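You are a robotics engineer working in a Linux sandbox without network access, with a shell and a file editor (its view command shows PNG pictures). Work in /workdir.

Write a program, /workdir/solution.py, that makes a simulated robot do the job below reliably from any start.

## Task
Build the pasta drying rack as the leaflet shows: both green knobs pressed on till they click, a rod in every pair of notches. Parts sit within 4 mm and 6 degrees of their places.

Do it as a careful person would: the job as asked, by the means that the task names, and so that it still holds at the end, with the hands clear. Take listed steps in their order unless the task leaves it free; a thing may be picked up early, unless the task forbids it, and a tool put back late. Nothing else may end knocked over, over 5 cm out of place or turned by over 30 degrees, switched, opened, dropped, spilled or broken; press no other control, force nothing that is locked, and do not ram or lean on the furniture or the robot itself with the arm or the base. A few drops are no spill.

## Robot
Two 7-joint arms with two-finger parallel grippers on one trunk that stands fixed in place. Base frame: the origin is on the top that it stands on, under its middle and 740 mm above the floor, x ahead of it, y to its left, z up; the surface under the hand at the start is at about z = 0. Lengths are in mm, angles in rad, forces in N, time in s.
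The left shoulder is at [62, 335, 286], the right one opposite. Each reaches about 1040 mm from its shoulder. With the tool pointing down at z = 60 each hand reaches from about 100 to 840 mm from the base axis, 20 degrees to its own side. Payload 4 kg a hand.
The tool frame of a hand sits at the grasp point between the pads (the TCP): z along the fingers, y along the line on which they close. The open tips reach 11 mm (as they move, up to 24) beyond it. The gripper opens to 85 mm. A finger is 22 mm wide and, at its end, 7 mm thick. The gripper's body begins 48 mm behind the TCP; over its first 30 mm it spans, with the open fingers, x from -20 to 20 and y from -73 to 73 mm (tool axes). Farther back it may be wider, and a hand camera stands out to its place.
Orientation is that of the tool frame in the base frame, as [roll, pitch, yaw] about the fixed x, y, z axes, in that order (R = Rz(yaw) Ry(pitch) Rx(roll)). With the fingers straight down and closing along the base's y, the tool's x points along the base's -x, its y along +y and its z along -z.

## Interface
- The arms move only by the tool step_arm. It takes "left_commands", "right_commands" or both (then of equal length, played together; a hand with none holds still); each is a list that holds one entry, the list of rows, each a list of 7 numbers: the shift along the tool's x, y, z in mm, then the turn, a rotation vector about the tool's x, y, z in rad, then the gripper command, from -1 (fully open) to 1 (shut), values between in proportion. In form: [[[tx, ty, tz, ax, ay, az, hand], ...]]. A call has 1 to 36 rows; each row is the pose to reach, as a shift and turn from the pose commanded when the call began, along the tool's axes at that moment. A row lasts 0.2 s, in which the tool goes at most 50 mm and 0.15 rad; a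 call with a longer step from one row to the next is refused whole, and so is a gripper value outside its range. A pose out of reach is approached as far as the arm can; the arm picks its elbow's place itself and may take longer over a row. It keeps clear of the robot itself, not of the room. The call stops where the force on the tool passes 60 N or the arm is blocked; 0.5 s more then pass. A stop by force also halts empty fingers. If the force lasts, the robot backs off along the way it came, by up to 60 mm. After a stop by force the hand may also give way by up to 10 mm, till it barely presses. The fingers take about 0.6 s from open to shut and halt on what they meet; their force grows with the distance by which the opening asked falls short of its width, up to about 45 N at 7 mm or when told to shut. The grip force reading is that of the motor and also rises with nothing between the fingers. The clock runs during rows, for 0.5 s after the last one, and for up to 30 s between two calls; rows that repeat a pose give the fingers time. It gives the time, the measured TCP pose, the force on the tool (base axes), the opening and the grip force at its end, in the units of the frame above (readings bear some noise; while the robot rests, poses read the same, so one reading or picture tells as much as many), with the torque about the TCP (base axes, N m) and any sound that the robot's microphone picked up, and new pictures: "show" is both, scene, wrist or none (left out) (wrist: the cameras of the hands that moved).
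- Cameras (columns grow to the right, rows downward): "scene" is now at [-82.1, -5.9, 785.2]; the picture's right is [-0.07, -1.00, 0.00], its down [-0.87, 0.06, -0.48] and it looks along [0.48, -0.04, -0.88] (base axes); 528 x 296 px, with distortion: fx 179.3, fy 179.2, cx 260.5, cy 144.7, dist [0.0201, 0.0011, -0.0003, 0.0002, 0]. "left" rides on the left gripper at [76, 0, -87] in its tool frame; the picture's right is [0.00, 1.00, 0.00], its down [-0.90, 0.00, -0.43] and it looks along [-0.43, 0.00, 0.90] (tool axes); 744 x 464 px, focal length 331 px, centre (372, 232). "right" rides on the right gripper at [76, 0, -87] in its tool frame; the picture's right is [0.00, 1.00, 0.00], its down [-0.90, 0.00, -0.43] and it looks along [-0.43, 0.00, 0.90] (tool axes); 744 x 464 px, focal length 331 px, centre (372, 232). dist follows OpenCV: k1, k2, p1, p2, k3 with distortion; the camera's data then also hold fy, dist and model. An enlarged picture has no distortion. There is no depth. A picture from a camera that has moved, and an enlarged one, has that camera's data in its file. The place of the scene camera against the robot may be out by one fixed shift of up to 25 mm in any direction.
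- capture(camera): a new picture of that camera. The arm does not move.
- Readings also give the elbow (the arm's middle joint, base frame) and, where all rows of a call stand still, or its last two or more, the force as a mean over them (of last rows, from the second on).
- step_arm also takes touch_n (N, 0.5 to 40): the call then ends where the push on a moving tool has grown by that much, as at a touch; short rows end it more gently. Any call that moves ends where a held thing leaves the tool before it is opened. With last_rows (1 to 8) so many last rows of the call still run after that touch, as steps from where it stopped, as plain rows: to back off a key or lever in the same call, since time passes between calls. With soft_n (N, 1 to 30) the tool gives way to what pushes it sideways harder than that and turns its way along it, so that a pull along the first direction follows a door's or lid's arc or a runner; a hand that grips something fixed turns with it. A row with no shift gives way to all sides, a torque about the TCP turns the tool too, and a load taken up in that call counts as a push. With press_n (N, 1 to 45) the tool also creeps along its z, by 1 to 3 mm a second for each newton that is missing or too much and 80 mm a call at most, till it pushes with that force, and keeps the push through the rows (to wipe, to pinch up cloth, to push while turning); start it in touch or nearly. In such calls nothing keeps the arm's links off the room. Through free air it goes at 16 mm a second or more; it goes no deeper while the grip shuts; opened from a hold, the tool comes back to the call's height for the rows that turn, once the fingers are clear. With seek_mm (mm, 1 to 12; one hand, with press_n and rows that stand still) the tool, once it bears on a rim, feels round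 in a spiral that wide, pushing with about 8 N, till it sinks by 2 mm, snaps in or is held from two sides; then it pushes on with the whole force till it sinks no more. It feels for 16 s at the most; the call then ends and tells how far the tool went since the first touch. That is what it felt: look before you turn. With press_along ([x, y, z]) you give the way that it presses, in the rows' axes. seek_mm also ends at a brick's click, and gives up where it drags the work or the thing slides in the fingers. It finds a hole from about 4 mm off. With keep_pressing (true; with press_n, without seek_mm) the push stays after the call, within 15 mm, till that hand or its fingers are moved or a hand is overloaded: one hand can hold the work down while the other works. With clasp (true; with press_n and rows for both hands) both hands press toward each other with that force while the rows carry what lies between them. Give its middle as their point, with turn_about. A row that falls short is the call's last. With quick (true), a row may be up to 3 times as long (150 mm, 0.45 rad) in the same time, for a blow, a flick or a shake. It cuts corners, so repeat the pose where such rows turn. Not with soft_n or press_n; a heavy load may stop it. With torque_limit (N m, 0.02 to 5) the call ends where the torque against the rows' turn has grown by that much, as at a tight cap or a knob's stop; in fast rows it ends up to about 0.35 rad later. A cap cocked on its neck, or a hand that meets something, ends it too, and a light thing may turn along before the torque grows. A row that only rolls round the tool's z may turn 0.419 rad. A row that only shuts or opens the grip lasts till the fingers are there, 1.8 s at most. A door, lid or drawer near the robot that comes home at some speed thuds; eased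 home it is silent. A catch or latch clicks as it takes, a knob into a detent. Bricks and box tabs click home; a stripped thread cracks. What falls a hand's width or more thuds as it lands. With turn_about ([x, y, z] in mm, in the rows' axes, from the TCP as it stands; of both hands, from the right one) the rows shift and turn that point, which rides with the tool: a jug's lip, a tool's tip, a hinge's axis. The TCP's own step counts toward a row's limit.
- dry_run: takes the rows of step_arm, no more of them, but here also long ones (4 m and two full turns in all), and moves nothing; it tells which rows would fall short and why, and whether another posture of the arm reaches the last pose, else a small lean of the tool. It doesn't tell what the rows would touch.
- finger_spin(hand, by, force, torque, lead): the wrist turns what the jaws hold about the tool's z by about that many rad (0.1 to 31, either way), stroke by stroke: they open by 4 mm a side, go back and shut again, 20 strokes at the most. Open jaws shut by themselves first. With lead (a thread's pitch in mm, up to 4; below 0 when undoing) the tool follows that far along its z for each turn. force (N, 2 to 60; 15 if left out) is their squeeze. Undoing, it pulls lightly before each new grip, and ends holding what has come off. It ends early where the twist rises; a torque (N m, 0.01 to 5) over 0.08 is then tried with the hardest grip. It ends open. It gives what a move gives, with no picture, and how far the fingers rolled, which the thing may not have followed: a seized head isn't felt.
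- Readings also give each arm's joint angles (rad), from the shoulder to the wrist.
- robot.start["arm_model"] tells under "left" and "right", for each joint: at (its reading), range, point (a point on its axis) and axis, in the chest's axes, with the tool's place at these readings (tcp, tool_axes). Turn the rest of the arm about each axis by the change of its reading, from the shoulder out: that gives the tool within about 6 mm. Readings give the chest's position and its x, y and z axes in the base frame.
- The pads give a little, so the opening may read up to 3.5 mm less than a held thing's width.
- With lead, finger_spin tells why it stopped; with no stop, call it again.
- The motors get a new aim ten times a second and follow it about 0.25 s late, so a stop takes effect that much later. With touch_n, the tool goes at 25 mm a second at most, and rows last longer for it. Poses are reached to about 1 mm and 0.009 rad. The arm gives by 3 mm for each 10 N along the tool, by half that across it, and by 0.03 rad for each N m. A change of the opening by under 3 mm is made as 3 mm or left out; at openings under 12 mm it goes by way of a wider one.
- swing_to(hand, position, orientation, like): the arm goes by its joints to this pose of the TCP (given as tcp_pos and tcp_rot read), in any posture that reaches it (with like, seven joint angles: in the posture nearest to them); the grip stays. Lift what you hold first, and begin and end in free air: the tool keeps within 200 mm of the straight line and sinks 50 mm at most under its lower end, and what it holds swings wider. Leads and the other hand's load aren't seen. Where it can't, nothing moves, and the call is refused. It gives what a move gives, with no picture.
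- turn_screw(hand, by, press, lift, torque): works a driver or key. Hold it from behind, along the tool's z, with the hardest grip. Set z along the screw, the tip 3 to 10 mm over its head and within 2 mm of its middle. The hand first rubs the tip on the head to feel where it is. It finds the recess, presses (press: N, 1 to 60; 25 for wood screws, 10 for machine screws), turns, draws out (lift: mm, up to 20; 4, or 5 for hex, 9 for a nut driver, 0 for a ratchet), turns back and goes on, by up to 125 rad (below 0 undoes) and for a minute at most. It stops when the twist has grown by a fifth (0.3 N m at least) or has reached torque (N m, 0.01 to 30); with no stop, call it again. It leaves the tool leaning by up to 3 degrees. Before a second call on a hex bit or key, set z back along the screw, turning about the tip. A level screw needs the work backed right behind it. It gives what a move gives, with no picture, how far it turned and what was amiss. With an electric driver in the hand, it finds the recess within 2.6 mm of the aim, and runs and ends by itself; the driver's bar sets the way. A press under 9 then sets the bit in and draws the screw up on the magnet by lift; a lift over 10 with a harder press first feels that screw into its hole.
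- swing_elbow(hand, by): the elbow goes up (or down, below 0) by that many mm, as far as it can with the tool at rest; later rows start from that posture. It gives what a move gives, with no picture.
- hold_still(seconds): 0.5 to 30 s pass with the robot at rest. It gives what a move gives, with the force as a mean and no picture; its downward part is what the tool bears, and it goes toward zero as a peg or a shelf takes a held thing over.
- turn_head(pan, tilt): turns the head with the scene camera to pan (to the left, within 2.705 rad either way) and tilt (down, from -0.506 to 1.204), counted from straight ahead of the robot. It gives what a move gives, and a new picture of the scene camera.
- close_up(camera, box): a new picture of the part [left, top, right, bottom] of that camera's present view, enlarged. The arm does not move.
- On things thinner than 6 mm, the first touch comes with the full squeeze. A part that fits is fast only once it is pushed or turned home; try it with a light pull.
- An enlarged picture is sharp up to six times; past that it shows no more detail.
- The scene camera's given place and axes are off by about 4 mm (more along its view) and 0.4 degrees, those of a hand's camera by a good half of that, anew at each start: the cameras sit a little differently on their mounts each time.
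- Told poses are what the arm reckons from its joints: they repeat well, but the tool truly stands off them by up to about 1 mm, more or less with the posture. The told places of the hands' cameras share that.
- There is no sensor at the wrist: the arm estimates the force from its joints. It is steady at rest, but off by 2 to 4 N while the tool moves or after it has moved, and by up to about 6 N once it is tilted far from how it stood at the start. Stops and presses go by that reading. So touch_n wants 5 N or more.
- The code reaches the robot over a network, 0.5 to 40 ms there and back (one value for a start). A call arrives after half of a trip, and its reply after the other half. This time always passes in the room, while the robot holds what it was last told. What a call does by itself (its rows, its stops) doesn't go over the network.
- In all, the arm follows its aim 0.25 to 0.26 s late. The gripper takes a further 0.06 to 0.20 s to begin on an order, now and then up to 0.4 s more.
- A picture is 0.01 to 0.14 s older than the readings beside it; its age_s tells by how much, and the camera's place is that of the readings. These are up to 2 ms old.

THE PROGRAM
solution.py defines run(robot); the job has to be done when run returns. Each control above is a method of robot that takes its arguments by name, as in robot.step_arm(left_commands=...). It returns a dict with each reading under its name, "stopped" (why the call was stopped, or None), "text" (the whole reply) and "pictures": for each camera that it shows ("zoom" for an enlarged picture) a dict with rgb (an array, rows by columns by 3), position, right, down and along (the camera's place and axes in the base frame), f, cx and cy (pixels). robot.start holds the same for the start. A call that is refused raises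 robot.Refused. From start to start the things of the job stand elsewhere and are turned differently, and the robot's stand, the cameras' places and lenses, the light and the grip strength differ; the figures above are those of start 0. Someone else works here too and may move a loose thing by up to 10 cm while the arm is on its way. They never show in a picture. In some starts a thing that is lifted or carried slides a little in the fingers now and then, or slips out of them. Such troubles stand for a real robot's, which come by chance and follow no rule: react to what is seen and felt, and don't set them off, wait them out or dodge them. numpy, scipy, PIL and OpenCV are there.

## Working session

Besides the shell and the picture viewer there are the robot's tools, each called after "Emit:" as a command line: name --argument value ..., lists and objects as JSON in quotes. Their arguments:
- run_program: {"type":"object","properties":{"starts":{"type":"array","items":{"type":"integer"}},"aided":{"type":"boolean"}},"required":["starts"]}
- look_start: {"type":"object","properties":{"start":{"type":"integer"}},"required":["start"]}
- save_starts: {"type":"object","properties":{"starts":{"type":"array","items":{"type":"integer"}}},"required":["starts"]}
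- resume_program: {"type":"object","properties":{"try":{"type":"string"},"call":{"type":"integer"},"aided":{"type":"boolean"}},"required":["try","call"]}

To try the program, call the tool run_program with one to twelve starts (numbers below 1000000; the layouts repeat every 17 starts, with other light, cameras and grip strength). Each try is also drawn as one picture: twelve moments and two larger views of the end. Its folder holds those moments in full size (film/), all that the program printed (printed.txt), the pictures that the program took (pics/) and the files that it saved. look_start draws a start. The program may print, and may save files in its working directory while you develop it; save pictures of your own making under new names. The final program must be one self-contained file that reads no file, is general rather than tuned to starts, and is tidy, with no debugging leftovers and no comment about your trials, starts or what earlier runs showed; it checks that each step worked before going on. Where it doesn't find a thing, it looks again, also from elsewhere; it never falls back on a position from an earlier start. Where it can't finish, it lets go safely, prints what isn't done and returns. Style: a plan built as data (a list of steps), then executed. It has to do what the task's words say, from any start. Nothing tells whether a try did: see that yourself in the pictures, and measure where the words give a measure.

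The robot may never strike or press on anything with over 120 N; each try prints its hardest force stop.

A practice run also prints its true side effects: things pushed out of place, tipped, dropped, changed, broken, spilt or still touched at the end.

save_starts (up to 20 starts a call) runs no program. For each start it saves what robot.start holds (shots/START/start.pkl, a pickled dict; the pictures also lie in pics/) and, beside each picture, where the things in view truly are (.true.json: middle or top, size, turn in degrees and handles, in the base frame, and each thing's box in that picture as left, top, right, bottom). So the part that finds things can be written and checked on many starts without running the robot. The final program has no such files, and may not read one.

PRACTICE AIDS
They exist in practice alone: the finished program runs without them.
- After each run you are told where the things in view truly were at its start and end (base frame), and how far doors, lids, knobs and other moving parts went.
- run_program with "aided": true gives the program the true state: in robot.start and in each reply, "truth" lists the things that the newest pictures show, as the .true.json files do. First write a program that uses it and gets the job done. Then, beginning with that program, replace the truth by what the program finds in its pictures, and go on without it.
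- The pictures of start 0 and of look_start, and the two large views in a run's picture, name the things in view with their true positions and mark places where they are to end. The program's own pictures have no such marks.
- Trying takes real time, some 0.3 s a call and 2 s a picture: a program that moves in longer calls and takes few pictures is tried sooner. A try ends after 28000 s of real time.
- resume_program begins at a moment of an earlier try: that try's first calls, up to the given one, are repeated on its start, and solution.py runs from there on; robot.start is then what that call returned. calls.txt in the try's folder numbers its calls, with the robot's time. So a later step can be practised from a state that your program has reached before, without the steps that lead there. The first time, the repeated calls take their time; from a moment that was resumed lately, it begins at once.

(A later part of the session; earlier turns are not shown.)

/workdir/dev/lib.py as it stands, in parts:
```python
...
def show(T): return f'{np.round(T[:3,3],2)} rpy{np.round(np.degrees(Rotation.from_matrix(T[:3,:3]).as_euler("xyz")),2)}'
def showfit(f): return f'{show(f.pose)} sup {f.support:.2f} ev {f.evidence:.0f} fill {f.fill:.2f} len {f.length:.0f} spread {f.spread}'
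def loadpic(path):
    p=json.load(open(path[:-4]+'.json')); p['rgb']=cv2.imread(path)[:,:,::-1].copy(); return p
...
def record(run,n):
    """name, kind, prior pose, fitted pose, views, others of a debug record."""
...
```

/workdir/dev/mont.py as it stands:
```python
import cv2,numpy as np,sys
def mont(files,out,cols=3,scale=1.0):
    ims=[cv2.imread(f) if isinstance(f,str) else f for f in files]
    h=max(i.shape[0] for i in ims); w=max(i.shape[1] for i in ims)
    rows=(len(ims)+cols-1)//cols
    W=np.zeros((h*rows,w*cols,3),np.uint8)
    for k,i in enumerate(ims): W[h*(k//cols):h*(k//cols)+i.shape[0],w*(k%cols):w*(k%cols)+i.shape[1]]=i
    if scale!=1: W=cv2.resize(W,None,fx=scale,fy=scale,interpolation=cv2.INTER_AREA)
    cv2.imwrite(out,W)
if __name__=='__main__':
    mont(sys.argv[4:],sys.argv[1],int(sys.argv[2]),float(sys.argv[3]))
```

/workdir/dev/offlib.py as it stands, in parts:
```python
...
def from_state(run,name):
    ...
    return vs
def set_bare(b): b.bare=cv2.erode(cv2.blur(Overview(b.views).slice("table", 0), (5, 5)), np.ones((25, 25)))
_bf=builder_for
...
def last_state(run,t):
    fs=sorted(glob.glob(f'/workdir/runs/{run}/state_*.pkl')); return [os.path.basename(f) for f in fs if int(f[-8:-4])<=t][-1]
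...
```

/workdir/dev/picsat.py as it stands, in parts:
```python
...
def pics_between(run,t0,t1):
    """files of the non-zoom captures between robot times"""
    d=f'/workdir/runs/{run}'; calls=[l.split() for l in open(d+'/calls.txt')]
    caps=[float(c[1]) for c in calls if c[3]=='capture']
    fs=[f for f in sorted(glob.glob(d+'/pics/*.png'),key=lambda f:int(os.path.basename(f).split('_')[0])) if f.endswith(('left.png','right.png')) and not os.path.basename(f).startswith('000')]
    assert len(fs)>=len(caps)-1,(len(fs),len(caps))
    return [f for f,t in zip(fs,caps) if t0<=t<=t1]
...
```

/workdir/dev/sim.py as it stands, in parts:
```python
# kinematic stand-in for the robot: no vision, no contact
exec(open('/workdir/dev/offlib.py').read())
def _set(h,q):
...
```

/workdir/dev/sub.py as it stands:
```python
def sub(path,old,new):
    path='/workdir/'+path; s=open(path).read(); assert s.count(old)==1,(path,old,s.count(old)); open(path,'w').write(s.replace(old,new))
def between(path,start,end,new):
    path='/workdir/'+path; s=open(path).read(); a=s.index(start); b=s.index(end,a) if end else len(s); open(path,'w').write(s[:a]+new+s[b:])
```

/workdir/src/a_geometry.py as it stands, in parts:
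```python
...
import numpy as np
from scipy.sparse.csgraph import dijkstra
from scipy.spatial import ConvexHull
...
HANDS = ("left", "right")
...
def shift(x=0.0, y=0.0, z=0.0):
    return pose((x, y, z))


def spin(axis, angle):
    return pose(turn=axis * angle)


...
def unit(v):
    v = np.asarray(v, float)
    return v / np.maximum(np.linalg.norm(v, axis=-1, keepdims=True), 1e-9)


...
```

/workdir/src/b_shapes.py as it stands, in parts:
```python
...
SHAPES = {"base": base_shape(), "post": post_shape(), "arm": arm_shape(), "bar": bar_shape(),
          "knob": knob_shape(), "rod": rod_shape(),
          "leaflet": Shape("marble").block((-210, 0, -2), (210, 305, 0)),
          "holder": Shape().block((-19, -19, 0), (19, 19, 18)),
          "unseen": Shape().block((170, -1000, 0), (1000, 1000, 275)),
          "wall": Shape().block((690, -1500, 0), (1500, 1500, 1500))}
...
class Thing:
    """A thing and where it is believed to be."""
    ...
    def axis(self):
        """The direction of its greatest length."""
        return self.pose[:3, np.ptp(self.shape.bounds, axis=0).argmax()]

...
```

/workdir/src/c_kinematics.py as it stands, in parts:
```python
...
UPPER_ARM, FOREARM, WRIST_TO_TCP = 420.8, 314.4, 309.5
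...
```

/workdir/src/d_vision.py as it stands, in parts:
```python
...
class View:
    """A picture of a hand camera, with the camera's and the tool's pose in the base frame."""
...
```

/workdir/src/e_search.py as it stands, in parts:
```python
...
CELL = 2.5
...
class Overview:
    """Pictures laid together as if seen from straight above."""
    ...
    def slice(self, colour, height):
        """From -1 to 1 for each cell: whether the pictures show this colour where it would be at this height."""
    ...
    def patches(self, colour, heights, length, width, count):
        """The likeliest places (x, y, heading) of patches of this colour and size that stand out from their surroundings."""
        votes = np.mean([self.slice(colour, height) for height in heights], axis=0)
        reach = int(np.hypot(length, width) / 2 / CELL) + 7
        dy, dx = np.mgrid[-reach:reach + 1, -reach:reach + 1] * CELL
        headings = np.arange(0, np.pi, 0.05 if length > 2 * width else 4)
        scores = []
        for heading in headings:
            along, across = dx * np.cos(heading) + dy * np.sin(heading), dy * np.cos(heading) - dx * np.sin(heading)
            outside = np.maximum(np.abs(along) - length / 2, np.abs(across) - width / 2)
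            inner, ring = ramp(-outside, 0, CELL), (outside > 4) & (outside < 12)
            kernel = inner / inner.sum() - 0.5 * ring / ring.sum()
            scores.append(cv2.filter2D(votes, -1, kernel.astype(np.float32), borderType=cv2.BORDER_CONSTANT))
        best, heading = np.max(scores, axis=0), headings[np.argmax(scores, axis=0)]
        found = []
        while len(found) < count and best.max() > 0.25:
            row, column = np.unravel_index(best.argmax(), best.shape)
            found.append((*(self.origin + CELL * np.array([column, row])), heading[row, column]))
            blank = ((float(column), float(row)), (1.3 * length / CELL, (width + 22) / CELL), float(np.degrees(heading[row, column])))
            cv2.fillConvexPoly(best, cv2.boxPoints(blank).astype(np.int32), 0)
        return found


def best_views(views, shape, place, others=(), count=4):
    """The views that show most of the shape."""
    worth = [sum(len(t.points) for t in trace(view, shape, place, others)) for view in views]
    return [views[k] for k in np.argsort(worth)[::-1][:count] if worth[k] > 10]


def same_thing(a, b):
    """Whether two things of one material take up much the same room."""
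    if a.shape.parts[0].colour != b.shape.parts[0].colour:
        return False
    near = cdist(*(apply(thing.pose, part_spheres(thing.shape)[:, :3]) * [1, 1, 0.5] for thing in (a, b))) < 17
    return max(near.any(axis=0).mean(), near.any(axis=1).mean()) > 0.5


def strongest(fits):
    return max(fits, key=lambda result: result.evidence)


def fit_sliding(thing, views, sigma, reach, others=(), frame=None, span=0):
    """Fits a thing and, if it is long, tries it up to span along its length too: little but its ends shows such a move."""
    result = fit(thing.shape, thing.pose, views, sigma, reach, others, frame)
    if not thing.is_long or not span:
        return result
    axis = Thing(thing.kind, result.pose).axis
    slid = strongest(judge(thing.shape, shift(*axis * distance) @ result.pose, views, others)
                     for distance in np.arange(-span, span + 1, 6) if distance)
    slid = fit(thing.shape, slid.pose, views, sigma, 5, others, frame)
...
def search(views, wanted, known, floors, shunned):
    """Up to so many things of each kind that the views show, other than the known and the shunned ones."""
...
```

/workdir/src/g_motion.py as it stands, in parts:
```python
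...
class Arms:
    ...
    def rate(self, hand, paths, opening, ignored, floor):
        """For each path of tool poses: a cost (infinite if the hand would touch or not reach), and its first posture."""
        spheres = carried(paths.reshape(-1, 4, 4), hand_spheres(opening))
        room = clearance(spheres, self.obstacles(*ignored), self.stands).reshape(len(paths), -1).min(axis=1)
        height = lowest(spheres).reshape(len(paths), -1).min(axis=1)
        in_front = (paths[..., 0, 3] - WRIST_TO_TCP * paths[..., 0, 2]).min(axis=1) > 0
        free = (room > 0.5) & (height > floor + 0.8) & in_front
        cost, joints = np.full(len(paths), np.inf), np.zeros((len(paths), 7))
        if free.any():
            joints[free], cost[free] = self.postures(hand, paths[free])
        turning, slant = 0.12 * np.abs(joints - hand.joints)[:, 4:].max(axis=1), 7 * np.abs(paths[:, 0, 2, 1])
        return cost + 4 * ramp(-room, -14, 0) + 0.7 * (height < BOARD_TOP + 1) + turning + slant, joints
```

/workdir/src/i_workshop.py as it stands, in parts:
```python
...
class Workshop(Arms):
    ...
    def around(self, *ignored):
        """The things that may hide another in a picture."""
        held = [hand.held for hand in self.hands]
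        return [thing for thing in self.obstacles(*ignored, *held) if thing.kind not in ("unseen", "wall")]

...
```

```bash
cd /workdir && cat > /tmp/p3.py <<'E'
exec(open('/workdir/dev/sub.py').read())
sub('src/g_motion.py',"        in_front = (paths[..., 0, 3] - WRIST_TO_TCP * paths[..., 0, 2]).min(axis=1) > 0\n","        wrists = paths[..., :3, 3] - WRIST_TO_TCP * paths[..., :3, 2]\n        in_front = (wrists[..., 0] > np.where(wrists[..., 1] * hand.side > 450, -200, 0)).all(axis=1)\n")
sub('src/e_search.py','''        return found


def best_views''','''        return found

    def sticks(self, colour, length, near, count):
        """The likeliest middles and directions of sticks of this colour and length that lean or hang near a place."""
        corner, cell = np.r_[self.origin, 0], np.array([CELL, CELL, 8])
        volume = np.dstack([self.slice(colour, height).T for height in np.arange(40) * cell[2]])
        solid = corner + cell * np.argwhere(volume > 0.5)
        solid = solid[(solid[:, 2] > 35) & (np.linalg.norm(solid[:, :2] - near[:2], axis=1) < 330)]
        if not len(solid):
            return []
        ends = solid[np.random.default_rng(0).integers(len(solid), size=(2, 100000))]
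        ends = ends[:, np.abs(np.linalg.norm(ends[1] - ends[0], axis=1) / length - 0.65) < 0.3]
        middles, axes = ends.mean(axis=0), unit(ends[1] - ends[0])
        lines = middles[:, None] + axes[:, None] * np.linspace(-0.45, 0.45, 15)[:, None] * length

        def votes(points):
            return map_coordinates(volume, np.moveaxis((points - corner) / cell, -1, 0), order=1, cval=-1).mean(axis=1)

        aside = 22 * unit(np.cross(axes, Z))[:, None]
        scores = votes(lines) - 0.25 * (votes(lines + aside) + votes(lines - aside))
        found = []
        while len(found) < count and scores.max(initial=0) > 0.5:
            best = scores.argmax()
            found.append((middles[best], axes[best]))
            scores[np.linalg.norm(np.cross(middles - middles[best], axes[best]), axis=1) < 20] = 0
        return found


def best_views''')
sub('src/a_geometry.py',"from scipy.sparse.csgraph","from scipy.ndimage import map_coordinates\nfrom scipy.sparse.csgraph")
sub('dev/offlib.py',"def set_bare(b)","""from picsat import pics_between
def views_at(run,t0,t1,b):
    return [View(loadpic(f),24.5,b.hands[HANDS.index(f.split('_')[-1][:-4])].camera) for f in pics_between(run,t0,t1)]
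def set_bare(b)""")
E
python3 /tmp/p3.py; grep "] things" runs/021_start57/log.txt | cut -c1-9 | tr '\n' ' '; cat > /tmp/e3.py <<'E'
exec(open('/workdir/dev/offlib.py').read())
for run,t0,t1 in (('021_start55',915,1002.3),('021_start55',1102,1182.2),('021_start57',970,1056),('021_start57',1081,1170)):
    b=from_state(run,last_state(run,t1+1)); vs=views_at(run,t0,t1,b); known=[t for t in b.around() if t.kind!='rod' or t in b.built.values()]
    t=time.time(); ov=Overview(vs,known); f=ov.sticks('beech',270,b.built['base'].middle,4); print(run,len(vs),time.time()-t)
    for m,a in f:
        a=a*np.sign(a[2]+1e-9); st=shift(*m)@spin(Z,np.arctan2(a[1],a[0]))@spin(Y,-np.arcsin(a[2])); t=time.time()
        ch=best_views(vs,SHAPES['rod'],st,known); r=fit_sliding(Thing('rod',st),ch,[6,6,6,0.05,0.06,0.06],9,known,span=60)
        print('  ',m,a,showfit(r),round(time.time()-t,1))
E
OMP_NUM_THREADS=1 python3 /tmp/e3.py
```

```text
[  52.6]  [ 414.3]  [ 653.1]  [ 831.9]  [1045.5]  [1168.9]  [1238.7]  [1238.7]  [1481.8]  [1657.4]  [1802.2]  [1909.0]  [2055.2]  [2126.2]  [2126.2]  [2260.6]  [2332.0]  [2332.0]  021_start55 14 1.5674972534179688
   [ 246.25 -178.75  132.  ] [-0.014  0.324  0.946] [ 247.66 -174.29  137.59] rpy[  1.85 -71.31  89.47] sup 0.99 ev 986 fill 0.98 len 1009 spread [0.197 0.108 0.203 0.049 0.002 0.001] 0.5
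   [ 237.5  -158.75  132.  ] [-0.144  0.485  0.863] [ 235.69 -160.33  136.95] rpy[  1.27 -62.71 104.76] sup 0.51 ev 240 fill 0.61 len 1095 spread [0.956 0.32  0.669 0.05  0.003 0.002] 0.5
   [ 367.5  -243.75  112.  ] [0.313 0.33  0.89 ] [ 367.45 -243.19  112.93] rpy[ -0.37 -61.04  47.02] sup 0.41 ev -42 fill 0.38 len 1142 spread [0.763 0.176 0.16  0.05  0.002 0.002] 0.4
   [ 523.75 -191.25  240.  ] [-0.414  0.593  0.691] [ 512.25 -167.55  262.72] rpy[  0.41 -43.09 124.29] sup 0.46 ev 31 fill 0.22 len 551 spread [0.812 0.449 0.49  0.05  0.003 0.003] 0.4
021_start55 14 1.3845224380493164
   [ 245. -175.  124.] [0.   0.28 0.96] [ 248.29 -174.79  137.65] rpy[  0.11 -71.11  89.51] sup 0.96 ev 1000 fill 0.97 len 1049 spread [0.506 0.122 0.222 0.049 0.002 0.002] 0.5
   [ 232.5  -156.25  132.  ] [-0.144  0.485  0.863] [ 236.83 -162.09  134.87] rpy[ -0.53 -59.3  107.71] sup 0.52 ev 201 fill 0.61 len 1094 spread [0.641 0.282 0.605 0.049 0.005 0.002] 0.5
   [ 540. -205.  220.] [-0.436  0.57   0.697] [ 513.57 -170.02  261.16] rpy[ -0.18 -45.18 127.51] sup 0.49 ev 63 fill 0.15 len 484 spread [0.73  0.369 0.414 0.05  0.003 0.003] 0.4
   [ 526.25 -245.    168.  ] [-0.215  0.335  0.918] [ 508.11 -227.24  221.18] rpy[ -6.45 -63.71 129.88] sup 0.27 ev -172 fill 0.20 len 729 spread [1.453 0.148 0.143 0.05  0.002 0.002] 0.5
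021_start57 14 1.3601107597351074
   [158.75 147.5  120.  ] [ 0.436 -0.028  0.9  ] [162.23 146.68 124.4 ] rpy[  4.69 -64.34  -9.38] sup 0.99 ev 689 fill 1.00 len 705 spread [0.531 0.14  0.069 0.05  0.001 0.001] 0.4
   [ 396.25 -183.75   44.  ] [0.022 0.997 0.071] [ 395.53 -238.2    25.95] rpy[ 0.56 -5.12 87.97] sup 0.83 ev 1445 fill 1.00 len 2071 spread [0.355 0.081 0.625 0.05  0.006 0.001] 0.5
   [ 395.  -207.5   80. ] [-0.051 -0.76   0.648] [ 394.42 -211.34   74.33] rpy[  0.59 -38.63 -94.37] sup 0.47 ev 175 fill 0.59 len 2064 spread [0.744 0.089 0.744 0.049 0.013 0.002] 0.6
   [ 222.5 -215.    44. ] [-0.099 -0.992  0.079] [ 210.6  -275.02   28.08] rpy[ -0.02  -0.47 -97.7 ] sup 0.83 ev 1414 fill 0.93 len 2014 spread [1.198 0.157 0.464 0.05  0.007 0.003] 0.5
021_start57 14 1.460397481918335
   [171.25 143.75 144.  ] [ 0.424 -0.061  0.904] [162.23 146.8  124.57] rpy[  2.15 -64.34  -9.46] sup 0.98 ev 603 fill 1.00 len 613 spread [0.388 0.129 0.069 0.049 0.001 0.001] 0.4
   [ 395.   -193.75   40.  ] [-0.033 -0.999  0.   ] [ 396.16 -239.18   31.16] rpy[ -1.18   1.82 -91.7 ] sup 0.75 ev 1127 fill 0.95 len 2083 spread [0.358 0.077 0.695 0.05  0.007 0.001] 0.6
   [ 368.75 -157.5   136.  ] [-0.253  0.447  0.858] [ 382.82 -181.61   88.72] rpy[  2.96 -61.57 115.88] sup 0.31 ev -275 fill 0.44 len 1059 spread [0.676 0.156 0.197 0.05  0.002 0.002] 0.5
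   [ 492.5 -177.5  200. ] [-0.282  0.329  0.901] [ 510.36 -195.49  142.65] rpy[  1.19 -66.37 129.3 ] sup 0.18 ev -346 fill 0.37 len 829 spread [0.893 0.307 0.412 0.05  0.005 0.004] 0.5
```

```bash
cd /workdir && cat > /tmp/e4.py <<'E'
import glob,re,collections
for d in sorted(glob.glob('/workdir/runs/0[12][019]_start*')):
    if not d.split('/')[-1][:3] in ('019','020','021'): continue
    rows=collections.defaultdict(list)
    for l in open(d+'/log.txt'):
        if '] things' in l: break
        m=re.search(r'sight (\w+) .* sup ([\d.]+) fill ([\d.]+)',l)
        if m: rows[m[1]].append(float(m[2]))
    print(d.split('/')[-1],{k:sorted(v,reverse=True) for k,v in rows.items()})
E
python3 /tmp/e4.py
```

```text
019_start17 {'arm': [0.99, 0.86], 'bar': [0.89, 0.56], 'rod': [0.93, 0.91, 0.87, 0.82, 0.73, 0.68], 'post': [0.86, 0.72], 'knob': [1.0, 0.97]}
019_start18 {'arm': [0.79, 0.76], 'bar': [0.79, 0.67], 'rod': [0.97, 0.95, 0.94, 0.87, 0.87, 0.82], 'post': [0.83, 0.81], 'knob': [0.86, 0.73]}
019_start19 {'arm': [1.0, 1.0], 'bar': [0.97, 0.57], 'rod': [0.97, 0.96, 0.95, 0.93, 0.9, 0.87], 'post': [0.88, 0.81], 'knob': [1.0, 0.77]}
019_start20 {'arm': [0.99, 0.95, 0.57], 'bar': [0.97], 'rod': [0.95, 0.95, 0.91, 0.89, 0.88, 0.87], 'post': [0.86, 0.76], 'knob': [1.0, 0.99]}
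019_start21 {'arm': [0.99, 0.97], 'bar': [1.0, 0.69], 'rod': [0.98, 0.96, 0.95, 0.94, 0.89, 0.88], 'post': [0.9, 0.8], 'knob': [1.0, 1.0]}
019_start22 {'arm': [0.98, 0.97], 'bar': [0.9, 0.63], 'rod': [0.84, 0.84, 0.81, 0.79, 0.72, 0.72], 'post': [0.87, 0.82], 'knob': [0.99, 0.96]}
019_start23 {'arm': [0.99, 0.99], 'bar': [0.98, 0.7], 'rod': [0.97, 0.96, 0.94, 0.87, 0.82, 0.78], 'post': [0.93, 0.85], 'knob': [1.0, 1.0]}
019_start24 {'arm': [0.98, 0.96], 'bar': [0.81, 0.56], 'rod': [0.93, 0.85, 0.76, 0.69, 0.65, 0.65], 'post': [0.79, 0.7], 'knob': [1.0, 0.93]}
019_start25 {'arm': [0.98, 0.91], 'bar': [0.93, 0.63], 'rod': [0.92, 0.87, 0.85, 0.83, 0.74, 0.73], 'post': [0.9, 0.81], 'knob': [0.97, 0.96]}
019_start26 {'arm': [0.98, 0.87], 'bar': [0.97, 0.7], 'rod': [0.96, 0.89, 0.88, 0.86, 0.8, 0.8], 'post': [0.86, 0.72], 'knob': [1.0, 0.86]}
019_start27 {'arm': [0.95, 0.9], 'bar': [0.95, 0.64], 'rod': [0.97, 0.97, 0.97, 0.96, 0.85, 0.79], 'post': [0.81, 0.65], 'knob': [1.0, 0.93]}
019_start28 {'arm': [0.93, 0.57, 0.56], 'rod': [0.98, 0.97, 0.95, 0.91, 0.86, 0.83], 'bar': [0.74, 0.57], 'post': [0.67, 0.62], 'knob': [0.88, 0.78]}
020_start29 {'arm': [0.98, 0.95], 'bar': [0.98, 0.57], 'rod': [0.96, 0.95, 0.94, 0.94, 0.89, 0.86], 'post': [0.87, 0.78], 'knob': [1.0, 0.97]}
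020_start30 {'arm': [1.0, 0.99], 'bar': [0.91, 0.56], 'rod': [0.97, 0.97, 0.96, 0.96, 0.93, 0.9], 'post': [0.89, 0.82], 'knob': [0.88, 0.75]}
020_start31 {'arm': [1.0, 1.0], 'bar': [0.98, 0.65], 'rod': [0.98, 0.86, 0.85, 0.77, 0.7, 0.69], 'post': [0.88, 0.81], 'knob': [1.0, 1.0]}
020_start32 {'arm': [0.99, 0.98], 'bar': [0.99, 0.58], 'rod': [0.85, 0.77, 0.76, 0.75, 0.75, 0.7], 'post': [0.88, 0.84], 'knob': [1.0, 0.82]}
020_start33 {'arm': [0.99, 0.98], 'bar': [0.96, 0.56], 'rod': [0.92, 0.9, 0.89, 0.86, 0.79, 0.75], 'post': [0.84, 0.73], 'knob': [0.98, 0.97]}
020_start34 {'arm': [0.99, 0.94], 'bar': [1.0, 0.57], 'rod': [0.97, 0.96, 0.95, 0.94, 0.86, 0.84], 'post': [0.87, 0.85], 'knob': [1.0, 0.97]}
020_start35 {'arm': [1.0, 1.0, 0.57], 'bar': [0.99, 0.64], 'post': [0.95, 0.86], 'rod': [0.93, 0.9, 0.81, 0.79, 0.78, 0.72], 'knob': [1.0, 1.0]}
020_start36 {'arm': [0.99, 0.98], 'bar': [0.94, 0.63], 'rod': [0.89, 0.85, 0.84, 0.78, 0.73, 0.73], 'post': [0.81, 0.79], 'knob': [0.94, 0.94]}
020_start42 {'arm': [0.96, 0.89], 'bar': [0.88, 0.64], 'rod': [0.96, 0.95, 0.93, 0.88, 0.85, 0.81], 'post': [0.91, 0.83], 'knob': [1.0, 0.97]}
020_start43 {'arm': [0.99, 0.87], 'bar': [0.99, 0.57], 'rod': [0.95, 0.95, 0.92, 0.87, 0.81, 0.8], 'post': [0.92, 0.83], 'knob': [1.0, 0.86]}
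020_start44 {'arm': [0.97, 0.96], 'bar': [0.97, 0.55], 'post': [0.83, 0.65], 'rod': [0.97, 0.96, 0.95, 0.94, 0.83, 0.79], 'knob': [1.0, 0.91]}
020_start45 {'arm': [0.98, 0.97], 'bar': [0.94, 0.56], 'rod': [0.97, 0.97, 0.94, 0.94, 0.91, 0.87], 'post': [0.86, 0.76], 'knob': [1.0, 0.99]}
021_start51 {'arm': [0.97, 0.91], 'bar': [0.98, 0.55], 'rod': [0.92, 0.91, 0.88, 0.76, 0.7, 0.62], 'post': [0.76, 0.71], 'knob': [0.97, 0.94]}
021_start52 {'arm': [1.0, 1.0, 0.56, 0.56], 'bar': [0.98, 0.6], 'post': [0.89, 0.85], 'rod': [0.96, 0.96, 0.95, 0.89, 0.88, 0.76], 'knob': [1.0, 0.99]}
021_start53 {'arm': [0.99, 0.98], 'bar': [0.94, 0.63], 'rod': [0.89, 0.89, 0.85, 0.79, 0.79, 0.78], 'post': [0.83, 0.66], 'knob': [0.9, 0.7]}
021_start54 {'arm': [0.99, 0.96], 'bar': [0.93, 0.56], 'post': [0.93, 0.83], 'rod': [0.9, 0.89, 0.86, 0.85, 0.82, 0.75], 'knob': [1.0, 0.96]}
021_start55 {'arm': [0.99, 0.98], 'bar': [1.0, 0.71], 'rod': [0.98, 0.97, 0.95, 0.95, 0.91, 0.86], 'post': [0.87, 0.81], 'knob': [1.0, 1.0]}
021_start56 {'arm': [1.0, 0.96], 'bar': [0.99, 0.58], 'rod': [0.98, 0.98, 0.96, 0.96, 0.95, 0.94], 'post': [0.85, 0.81], 'knob': [1.0, 0.96]}
021_start57 {'arm': [0.98, 0.97], 'bar': [0.99, 0.69], 'rod': [0.97, 0.97, 0.87, 0.82, 0.79, 0.77], 'post': [0.92, 0.81], 'knob': [1.0, 1.0]}
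021_start58 {'arm': [1.0, 0.99], 'bar': [0.94, 0.59], 'rod': [0.95, 0.95, 0.84, 0.83, 0.77, 0.74], 'post': [0.88, 0.84], 'knob': [1.0, 0.91]}
```

```bash
cd /workdir && cat > /tmp/e5.py <<'E'
import glob,re,collections
rows=collections.defaultdict(list)
for d in sorted(glob.glob('/workdir/runs/0[12][019]_start*')):
    if not d.split('/')[-1][:3] in ('019','020','021'): continue
    for l in open(d+'/log.txt'):
        m=re.search(r'fit (examine \w+|held \w+|mate \w+) .* sup ([\d.]+) fill ([\d.]+).* len (\d+) #(\d+)',l)
        if m and int(m[4])>20: rows[m[1]].append((float(m[2]),float(m[3]),d[-2:],m[5]))
for k,v in rows.items(): print(k,len(v),' '.join(f'{a}/{b}@{c}#{n}' for a,b,c,n in sorted(v)[:17] if a<0.9))
E
python3 /tmp/e5.py
```

```text
examine post 75 0.52/0.5@28#1 0.83/0.87@34#7 0.84/0.81@22#1
held post 215 0.81/0.88@45#4 0.82/0.98@24#2 0.86/0.87@42#10 0.88/0.9@25#12 0.89/0.9@56#10 0.89/0.91@34#4 0.89/0.92@30#4 0.89/0.92@56#4 0.89/0.93@33#4 0.89/0.98@22#2
mate base 67 0.89/0.73@24#11
examine arm 72 0.63/0.87@33#21 0.67/0.86@33#36 0.7/0.95@43#15 0.71/0.93@26#13 0.73/0.92@21#19 0.73/0.94@55#40 0.77/0.92@54#27 0.78/0.97@20#19
held arm 196 
mate post 194 0.79/0.18@57#60 0.79/0.84@22#29 0.81/0.75@26#30 0.85/0.64@34#39 0.87/0.62@57#80 0.87/0.96@35#46 0.88/0.69@24#29 0.88/1.0@22#36 0.89/0.14@28#48 0.89/0.76@44#34 0.89/0.77@43#49 0.89/0.93@31#44 0.89/0.96@24#37 0.89/0.98@42#46
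examine bar 37 0.78/0.71@54#52
held bar 99 
examine knob 76 0.84/0.75@53#65 0.84/0.82@20#41 0.86/1.0@26#32
held knob 234 0.89/0.43@29#54 0.89/0.64@32#42
examine rod 196 0.06/0.0@57#253 0.31/0.0@57#128 0.34/0.0@55#151 0.44/0.44@57#308 0.46/0.49@57#218 0.52/0.47@21#102 0.56/0.41@55#130 0.6/0.52@57#232 0.61/0.52@53#113 0.63/0.59@55#185 0.64/0.54@55#116 0.65/0.57@57#196 0.67/0.47@55#212 0.69/0.84@52#101 0.73/0.52@57#280 0.75/0.9@54#127 0.81/0.92@32#66
held rod 561 
mate arm 344 0.87/0.93@32#71 0.88/0.89@33#100
```

```bash
cd /workdir && for x in 020_start33:21 020_start33:36 020_start43:15 019_start26:13 019_start21:19 021_start52:101 021_start54:127 020_start32:66; do r=${x%:*}; n=${x#*:}; grep " #$n " runs/$r/log.txt | sed 's/ \+/ /g' | cut -c1-190; grep -A2 " #$n " runs/$r/log.txt | tail -2 | sed 's/ \+/ /g' | cut -c1-190; echo; done; python3 dev/mont.py /tmp/m.png 2 0.66 runs/020_start33/o021.jpg runs/020_start33/o036.jpg runs/020_start43/o015.jpg runs/019_start26/o013.jpg runs/019_start21/o019.jpg runs/021_start52/o101.jpg runs/021_start54/o127.jpg runs/020_start32/o066.jpg
```

```text
[ 252.5] fit examine arm [193.6 501.9 7.5] rpy[ -0.1 2.6 125.1] sup 0.63 fill 0.87 found 1126 miss 337 len 720 #21 moved [-0. 1.5 -0.7] rpy[-0.1 -0.7 -0.2] spread [0.06 0.06 0.24]
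[ 252.5] TROUBLE Trouble("the arm isn't where it was") ['carry_out:1930', 'approach:1767', 'examine:1758']
[ 319.3] fit base again [294. 246.2 -0. ] rpy[-0. -0. 4.9] sup 0.89 fill 0.73 found 5394 miss 765 len 5278 

[ 440.3] fit examine arm [193.5 502. 7.1] rpy[ -0.2 2.5 125.1] sup 0.67 fill 0.86 found 1187 miss 283 len 718 #36 moved [ 0.1 1.2 -0.4] rpy[-0.1 -0.6 -0.2] spread [0.06 0.06 0.24]
[ 448.9] fit held arm (1) [194.3 502.4 9.2] rpy[ -0.3 3.5 125.2] sup 0.97 fill 0.97 found 420 miss 22 len 202 #37 moved [-0.7 -0.3 1.7] rpy[0. 0.8 0.3] spread [0.04 0.05 0.08] grip [57. -0.3
[ 450.6] route left [[160.0, 550.0, 95.0], [352.0, 449.0, 305.0], [369.0, 196.0, 334.0]]

[ 230.7] fit examine arm [192.5 214.6 7.5] rpy[ -0.1 2.7 111.7] sup 0.70 fill 0.95 found 1107 miss 382 len 740 #15 moved [-1.6 1.8 -2.7] rpy[-0. 0. -0.3] spread [0.08 0.06 0.24]
[ 238.5] fit held arm (1) [194.6 215.3 9.3] rpy[ 0.2 -1.6 -68.5] sup 0.99 fill 0.98 found 366 miss 6 len 177 #16 moved [0. 1. 1.6] rpy[ 0. 0.8 -0.3] spread [0.05 0.05 0.11] grip [57.3 1. 27.
[ 240.1] route right [[215.0, 163.0, 101.0], [186.0, -4.0, 405.0], [156.0, -67.0, 335.0]]

[ 233.2] fit examine arm [191.9 215. 8. ] rpy[ -0.1 2.7 111.6] sup 0.71 fill 0.93 ev 850 len 732 #13 moved [-0.4 1.4 -0.2] rpy[-0. 0.2 0.1] spread [0.07 0.05 0.22]
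[ 241.4] fit held arm (1) [192.2 215.9 8.9] rpy[ 0.1 -0.1 -68.7] sup 1.00 fill 0.97 ev 436 len 198 #14 moved [-0.7 -0. 0.6] rpy[ 0. 2.2 -0.3] spread [0.05 0.04 0.09] grip [58. -0. 27.8] rpy[
[ 243.8] route right [[213.0, 163.0, 101.0], [234.0, -79.0, 350.0], [158.0, -68.0, 334.0]]

[ 266.1] fit examine arm [197.7 295.3 7.2] rpy[-0.1 -2.7 59.3] sup 0.73 fill 0.92 ev 850 len 719 #19 moved [ 0.4 1.7 -1.4] rpy[-0. 0.3 0.1] spread [0.07 0.06 0.24]
[ 274.7] fit held arm (1) [197.5 295.6 8.7] rpy[ 0.1 3.1 -120.7] sup 0.97 fill 1.00 ev 324 len 187 #20 moved [-0.7 -0.1 1.1] rpy[0. 0.1 0.1] spread [0.09 0.05 0.13] grip [58.8 -0.1 27.8] rpy
[ 280.2] fit held arm (1) [369.5 101.7 305. ] rpy[ -0.1 -0.2 169.6] sup 0.99 fill 1.00 ev 643 len 360 #21 moved [ 0.2 -0. -0.3] rpy[ 0. -0.1 -0. ] spread [0.03 0.04 0.08] grip [58.6 -0.1 28.

[ 812.7] fit examine rod [333. -42.7 7.2] rpy[-0. 0.2 9.3] sup 0.69 fill 0.84 found 511 miss 227 len 738 #101 moved [-0.9 -2.4 0.2] rpy[ 0. 0.4 -0.1] spread [0.15 0.08 0.41]
[ 819.9] fit held rod (1) [333.4 -41.8 4.8] rpy[0.1 0.8 9.2] sup 0.91 fill 0.81 found 153 miss 19 len 172 #102 moved [-0.2 -0.1 -3. ] rpy[-0. 0.7 -0. ] spread [0.19 0.06 0.86] grip [-70.4 -0
[ 821.9] route left [[264.0, -54.0, 112.0], [206.0, 29.0, 233.0], [290.0, 19.0, 349.0], [391.0, -50.0, 331.0]]

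[1176.6] fit examine rod [ 374.1 -255.6 16.4] rpy[ -0. 5.7 104.6] sup 0.75 fill 0.90 found 540 miss 184 len 723 #127 moved [10.3 -4.4 6.6] rpy[-0. 3.8 -0.5] spread [0.14 0.05 0.58]
[1183.8] fit held rod (1) [ 374.1 -254.8 26.4] rpy[ 0.1 0.6 104.7] sup 1.00 fill 1.00 found 173 miss 0 len 173 #128 moved [-0.7 -0.6 10.3] rpy[ 0. -5.4 -0.3] spread [0.22 0.05 0.72] grip [-4
[1185.8] route right [[386.0, -302.0, 128.0], [426.0, -279.0, 324.0], [280.0, 94.0, 349.0]]

[ 590.7] fit examine rod [ 309.6 -346. 24.3] rpy[ 0. 1. 103.9] sup 0.81 fill 0.92 found 604 miss 156 len 760 #66 moved [ 0.3 -1.6 -0.4] rpy[0. 1.3 0.6] spread [0.11 0.07 0.42]
[ 597.8] fit held rod (1) [ 310.3 -345.5 27.6] rpy[ -0. 0.1 103.8] sup 0.99 fill 0.99 found 171 miss 2 len 173 #67 moved [-0.3 0.2 3.2] rpy[-0. -0.9 0.1] spread [0.06 0.05 0.68] grip [-49.3 
[ 599.0] route right [[323.0, -393.0, 71.0], [285.0, -265.0, 270.0], [241.0, -131.0, 318.0]]
```

View /tmp/m.png

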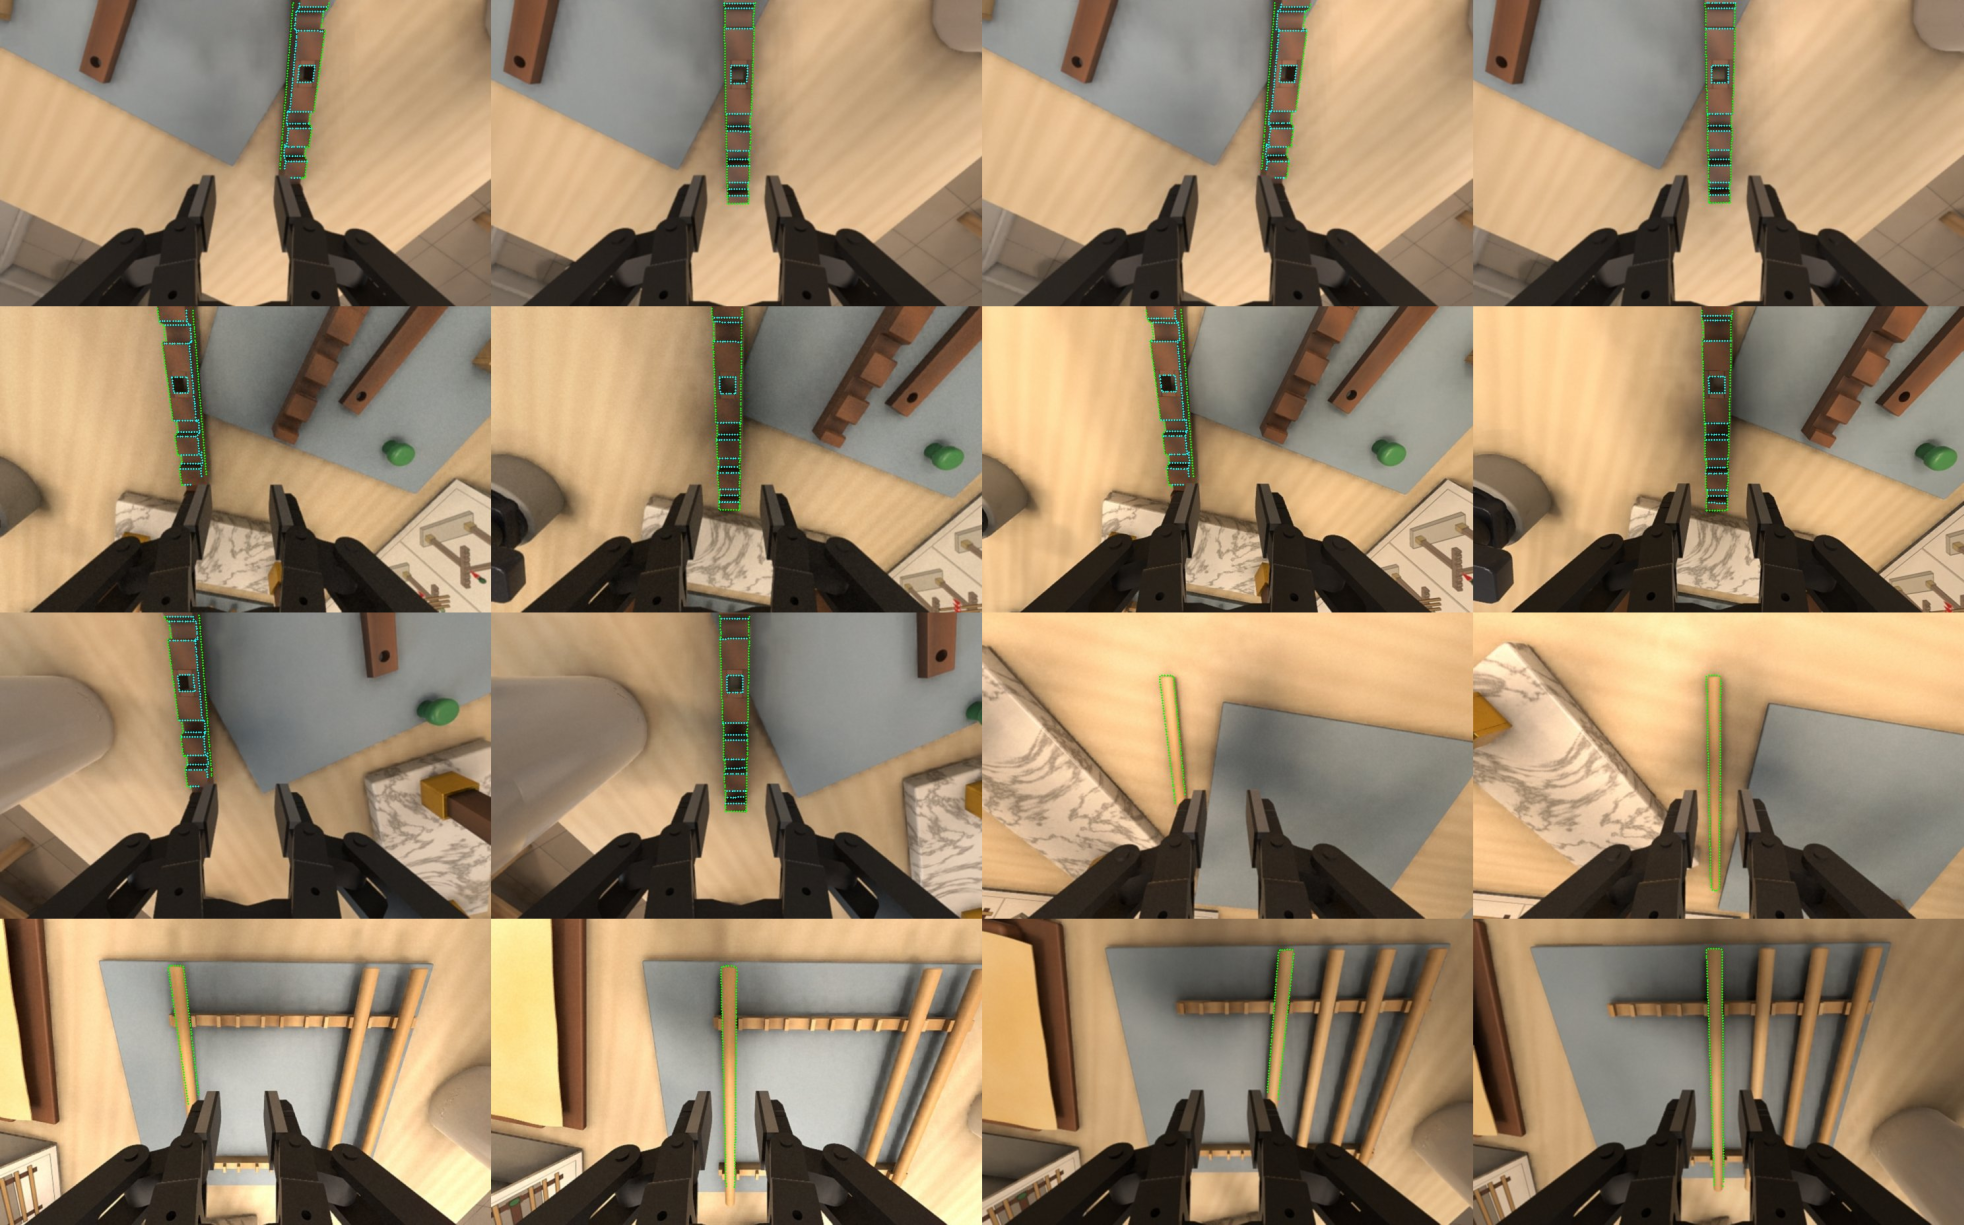

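```bash
cd /workdir && cat > /tmp/e6.py <<'E'
exec(open('/workdir/dev/offlib.py').read())
import re
recs=[]
for d in sorted(glob.glob('/workdir/runs/0[12][019]_start*')):
    if not d.split('/')[-1][:3] in ('019','020','021'): continue
    for l in open(d+'/log.txt'):
        m=re.search(r'fit examine (\w+) .* sup ([\d.]+) fill ([\d.]+).* len (\d+) #(\d+)',l)
        if m and 0.4<float(m[2])<0.9 and m[1]!='knob': recs.append((m[1],float(m[2]),d.split('/')[-1],int(m[5])))
for kind,sup,run,n in sorted(recs)[int(sys.argv[1])::2]:
    name,kind,p0,p1,views,others=record(run,n); th=Thing(kind,p1); out=[]
    frame=shift(*th.middle)@spin(Z,th.heading)@spin(Y,-np.arcsin(th.axis[2]))
    for sig,reach,span in (([6,6,6,0.05,0.05,0.05],5,36),([6,6,6,0.08,0.06,0.06],9,36)):
        r=fit_sliding(th,views,sig,reach,others,frame,span); out.append(f'{r.support:.2f}/{r.fill:.2f} {show(r.pose)}')
    print(kind,run,n,sup,*out,sep=' | ',flush=True)
E
export OMP_NUM_THREADS=1; python3 /tmp/e6.py 0 > /tmp/a.out & python3 /tmp/e6.py 1 > /tmp/b.out; wait; sort /tmp/a.out /tmp/b.out | sed 's/ \+/ /g'
```

```text
arm | 019_start20 | 19 | 0.78 | 0.97/0.94 [205.09 474.33 7.76] rpy[-4.78 -2.75 59.79] | 0.97/0.94 [205.09 474.33 7.76] rpy[-4.8 -2.75 59.79]
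arm | 019_start21 | 19 | 0.73 | 0.93/0.93 [199.5 294.27 7.61] rpy[-5.14 -2.87 59.25] | 0.92/0.93 [199.49 294.27 7.6 ] rpy[-5.14 -2.85 59.24]
arm | 019_start26 | 13 | 0.71 | 0.94/0.90 [194.21 216.21 8.93] rpy[ -6.15 2.19 111.58] | 0.94/0.90 [194.23 216.21 8.9 ] rpy[ -6.22 2.21 111.58]
arm | 020_start33 | 21 | 0.63 | 0.96/0.86 [195.29 502.96 8.08] rpy[ -4.59 2.84 125.17] | 0.96/0.86 [195.29 502.96 8.04] rpy[ -4.62 2.8 125.16]
arm | 020_start33 | 36 | 0.67 | 0.96/0.85 [195.22 503.08 7.66] rpy[ -4.87 2.79 125.18] | 0.97/0.85 [195.23 503.09 7.63] rpy[ -4.91 2.78 125.17]
arm | 020_start43 | 15 | 0.7 | 0.93/0.83 [195.01 215.68 8.39] rpy[ -6.4 2.55 111.61] | 0.93/0.83 [195.02 215.67 8.37] rpy[ -6.43 2.56 111.61]
arm | 021_start54 | 27 | 0.77 | 0.98/0.90 [204.16 473.44 8.7 ] rpy[-4.91 -2.67 59.84] | 0.97/0.90 [204.17 473.43 8.7 ] rpy[-4.93 -2.65 59.85]
arm | 021_start55 | 40 | 0.73 | 0.93/0.97 [200.34 293.82 7.1 ] rpy[-5.47 -2.71 59.22] | 0.91/0.96 [200.36 293.81 7.11] rpy[-5.52 -2.71 59.23]
bar | 021_start54 | 52 | 0.78 | 0.77/0.69 [141.25 500.52 124.19] rpy[117.19 -89.83 14.25] | 0.79/0.69 [141.25 500.53 124.57] rpy[101.92 -89.85 29.47]
post | 019_start22 | 1 | 0.84 | 0.80/0.82 [459.79 346.86 6.99] rpy[-0.21 0.14 -0.97] | 0.81/0.82 [459.74 346.86 6.98] rpy[-0.21 0.16 -1.06]
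post | 019_start28 | 1 | 0.52 | 0.89/0.74 [451.01 328.67 7.67] rpy[-0.07 0.02 -1.15] | 0.88/0.74 [451.05 328.68 7.6 ] rpy[-0.07 -0. -1.19]
post | 020_start34 | 7 | 0.83 | 0.95/0.97 [472.12 25.42 12.41] rpy[ -33.15 78.91 -173.03] | 0.96/0.97 [472.13 25.42 12.41] rpy[ -33.23 78.9 -173.11]
rod | 019_start21 | 102 | 0.52 | 0.64/0.61 [ 291.56 -272.07 11.97] rpy[ 0.15 0.11 166.75] | 0.71/0.55 [ 292.09 -273.98 18.75] rpy[ 0.19 -0.13 166.8 ]
rod | 019_start22 | 51 | 0.85 | 0.81/0.96 [ 298.18 -307.6 26.55] rpy[ 0.9 0.39 107.2 ] | 0.85/0.98 [ 298.44 -307.52 26.27] rpy[ -0.12 0.25 107.07]
rod | 019_start25 | 99 | 0.87 | 0.87/1.00 [188.91 594.24 8.25] rpy[ -0.26 -0.85 -150.11] | 0.89/1.00 [187.89 593.69 8.38] rpy[ -0.75 -0.81 -150.12]
rod | 020_start31 | 46 | 0.86 | 0.85/1.00 [ 411.13 -375.58 23.72] rpy[-0.93 1.03 88.11] | 0.85/1.00 [ 411.17 -375.69 23.25] rpy[-0.75 1.41 88.07]
rod | 020_start32 | 59 | 0.87 | 0.85/1.00 [ 387.31 -326.98 26.24] rpy[ 0.2 0.21 103.67] | 0.85/1.00 [ 387.35 -327. 25.97] rpy[ -1.62 0.38 103.64]
rod | 020_start32 | 66 | 0.81 | 0.81/0.93 [ 309.56 -345.98 24.37] rpy[ -0.47 0.98 103.87] | 0.83/0.93 [ 309.58 -345.97 24.4 ] rpy[ -1.36 0.98 103.87]
rod | 020_start32 | 73 | 0.89 | 0.89/0.85 [ 270.56 -355.41 22.46] rpy[ 0.04 1.88 104.12] | 0.89/0.85 [ 270.56 -355.4 22.46] rpy[ 0.33 1.88 104.12]
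rod | 020_start42 | 82 | 0.82 | 0.83/0.90 [334.63 64.2 244.74] rpy[-0.27 -0.11 11.91] | 0.84/0.90 [334.42 64.18 244.68] rpy[-1.39 -0.18 11.9 ]
rod | 021_start52 | 101 | 0.69 | 0.68/0.84 [332.96 -42.7 7.52] rpy[-0.06 -0. 9.27] | 0.67/0.84 [332.96 -42.71 7.6 ] rpy[-0.19 -0.05 9.26]
rod | 021_start52 | 130 | 0.86 | 0.85/0.99 [ 270.5 -457.42 12.27] rpy[ -0.73 1.08 156.53] | 0.85/0.99 [ 270.56 -457.46 12.14] rpy[ 2.28 1.18 156.54]
rod | 021_start53 | 113 | 0.61 | 0.61/0.52 [ 259.26 -215.17 12.84] rpy[ 0.18 0. 174.36] | 0.61/0.52 [ 259.26 -215.18 12.8 ] rpy[ 0.39 0.02 174.36]
rod | 021_start54 | 127 | 0.75 | 0.91/0.94 [ 374.78 -257.85 26.3 ] rpy[ 1.27 0.31 104.58] | 0.89/1.00 [ 374.12 -255.15 25.96] rpy[ -0.18 0.46 104.57]
rod | 021_start55 | 116 | 0.64 | 0.65/0.53 [ 288.38 -272.42 19. ] rpy[ 0.81 -0.29 166.63] | 0.63/0.55 [ 293.66 -273.68 18.85] rpy[ 0.92 -0.21 166.62]
rod | 021_start55 | 130 | 0.56 | 0.76/0.49 [ 251.54 -448.79 19.91] rpy[ 0.05 0.04 166.55] | 0.78/0.48 [ 251.54 -448.8 20. ] rpy[ 0.66 -0.02 166.56]
rod | 021_start55 | 178 | 0.88 | 0.88/0.54 [272.25 -19.29 257.92] rpy[-0.24 6.88 79.23] | 0.88/0.54 [272.25 -19.28 257.94] rpy[-0.99 6.87 79.23]
rod | 021_start55 | 185 | 0.63 | 0.63/0.59 [ 293.17 -271.9 12.59] rpy[ 0.26 -0.23 166.52] | 0.62/0.59 [ 293.16 -271.9 12.55] rpy[ 0.6 -0.22 166.53]
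rod | 021_start55 | 212 | 0.67 | 0.70/0.52 [ 333.24 -283.11 19.53] rpy[ -1.15 -0.02 166.62] | 0.71/0.52 [ 333.22 -283.1 19.47] rpy[ 0.34 -0.07 166.62]
rod | 021_start57 | 196 | 0.65 | 0.65/0.57 [ 338.7 -210.55 12.69] rpy[ 0.36 -0.07 172.15] | 0.65/0.57 [ 338.72 -210.55 12.74] rpy[ 0.87 -0.05 172.15]
rod | 021_start57 | 218 | 0.46 | 0.59/0.56 [ 326.3 -102.48 19.42] rpy[ -0.34 -0.21 162.83] | 0.66/0.71 [315.89 -97.72 -13.49] rpy[ -1.06 -0.98 162.85]
rod | 021_start57 | 232 | 0.6 | 0.64/0.60 [ 311.68 -285.13 19.92] rpy[ 0.13 -0.06 162.72] | 0.65/0.60 [ 311.7 -285.14 19.87] rpy[ 0.33 -0.11 162.72]
rod | 021_start57 | 280 | 0.73 | 0.73/0.52 [ 324.25 -102.25 19.62] rpy[ -0.76 -0.13 162.83] | 0.72/0.52 [ 324.23 -102.25 19.61] rpy[ -0.61 -0.1 162.83]
rod | 021_start57 | 308 | 0.44 | 0.63/0.52 [ 327.33 -100.83 20.78] rpy[ -0.23 -0.55 163.04] | 0.59/0.49 [ 330.43 -101.77 20.23] rpy[ -0.4 -0.26 163.03]
```

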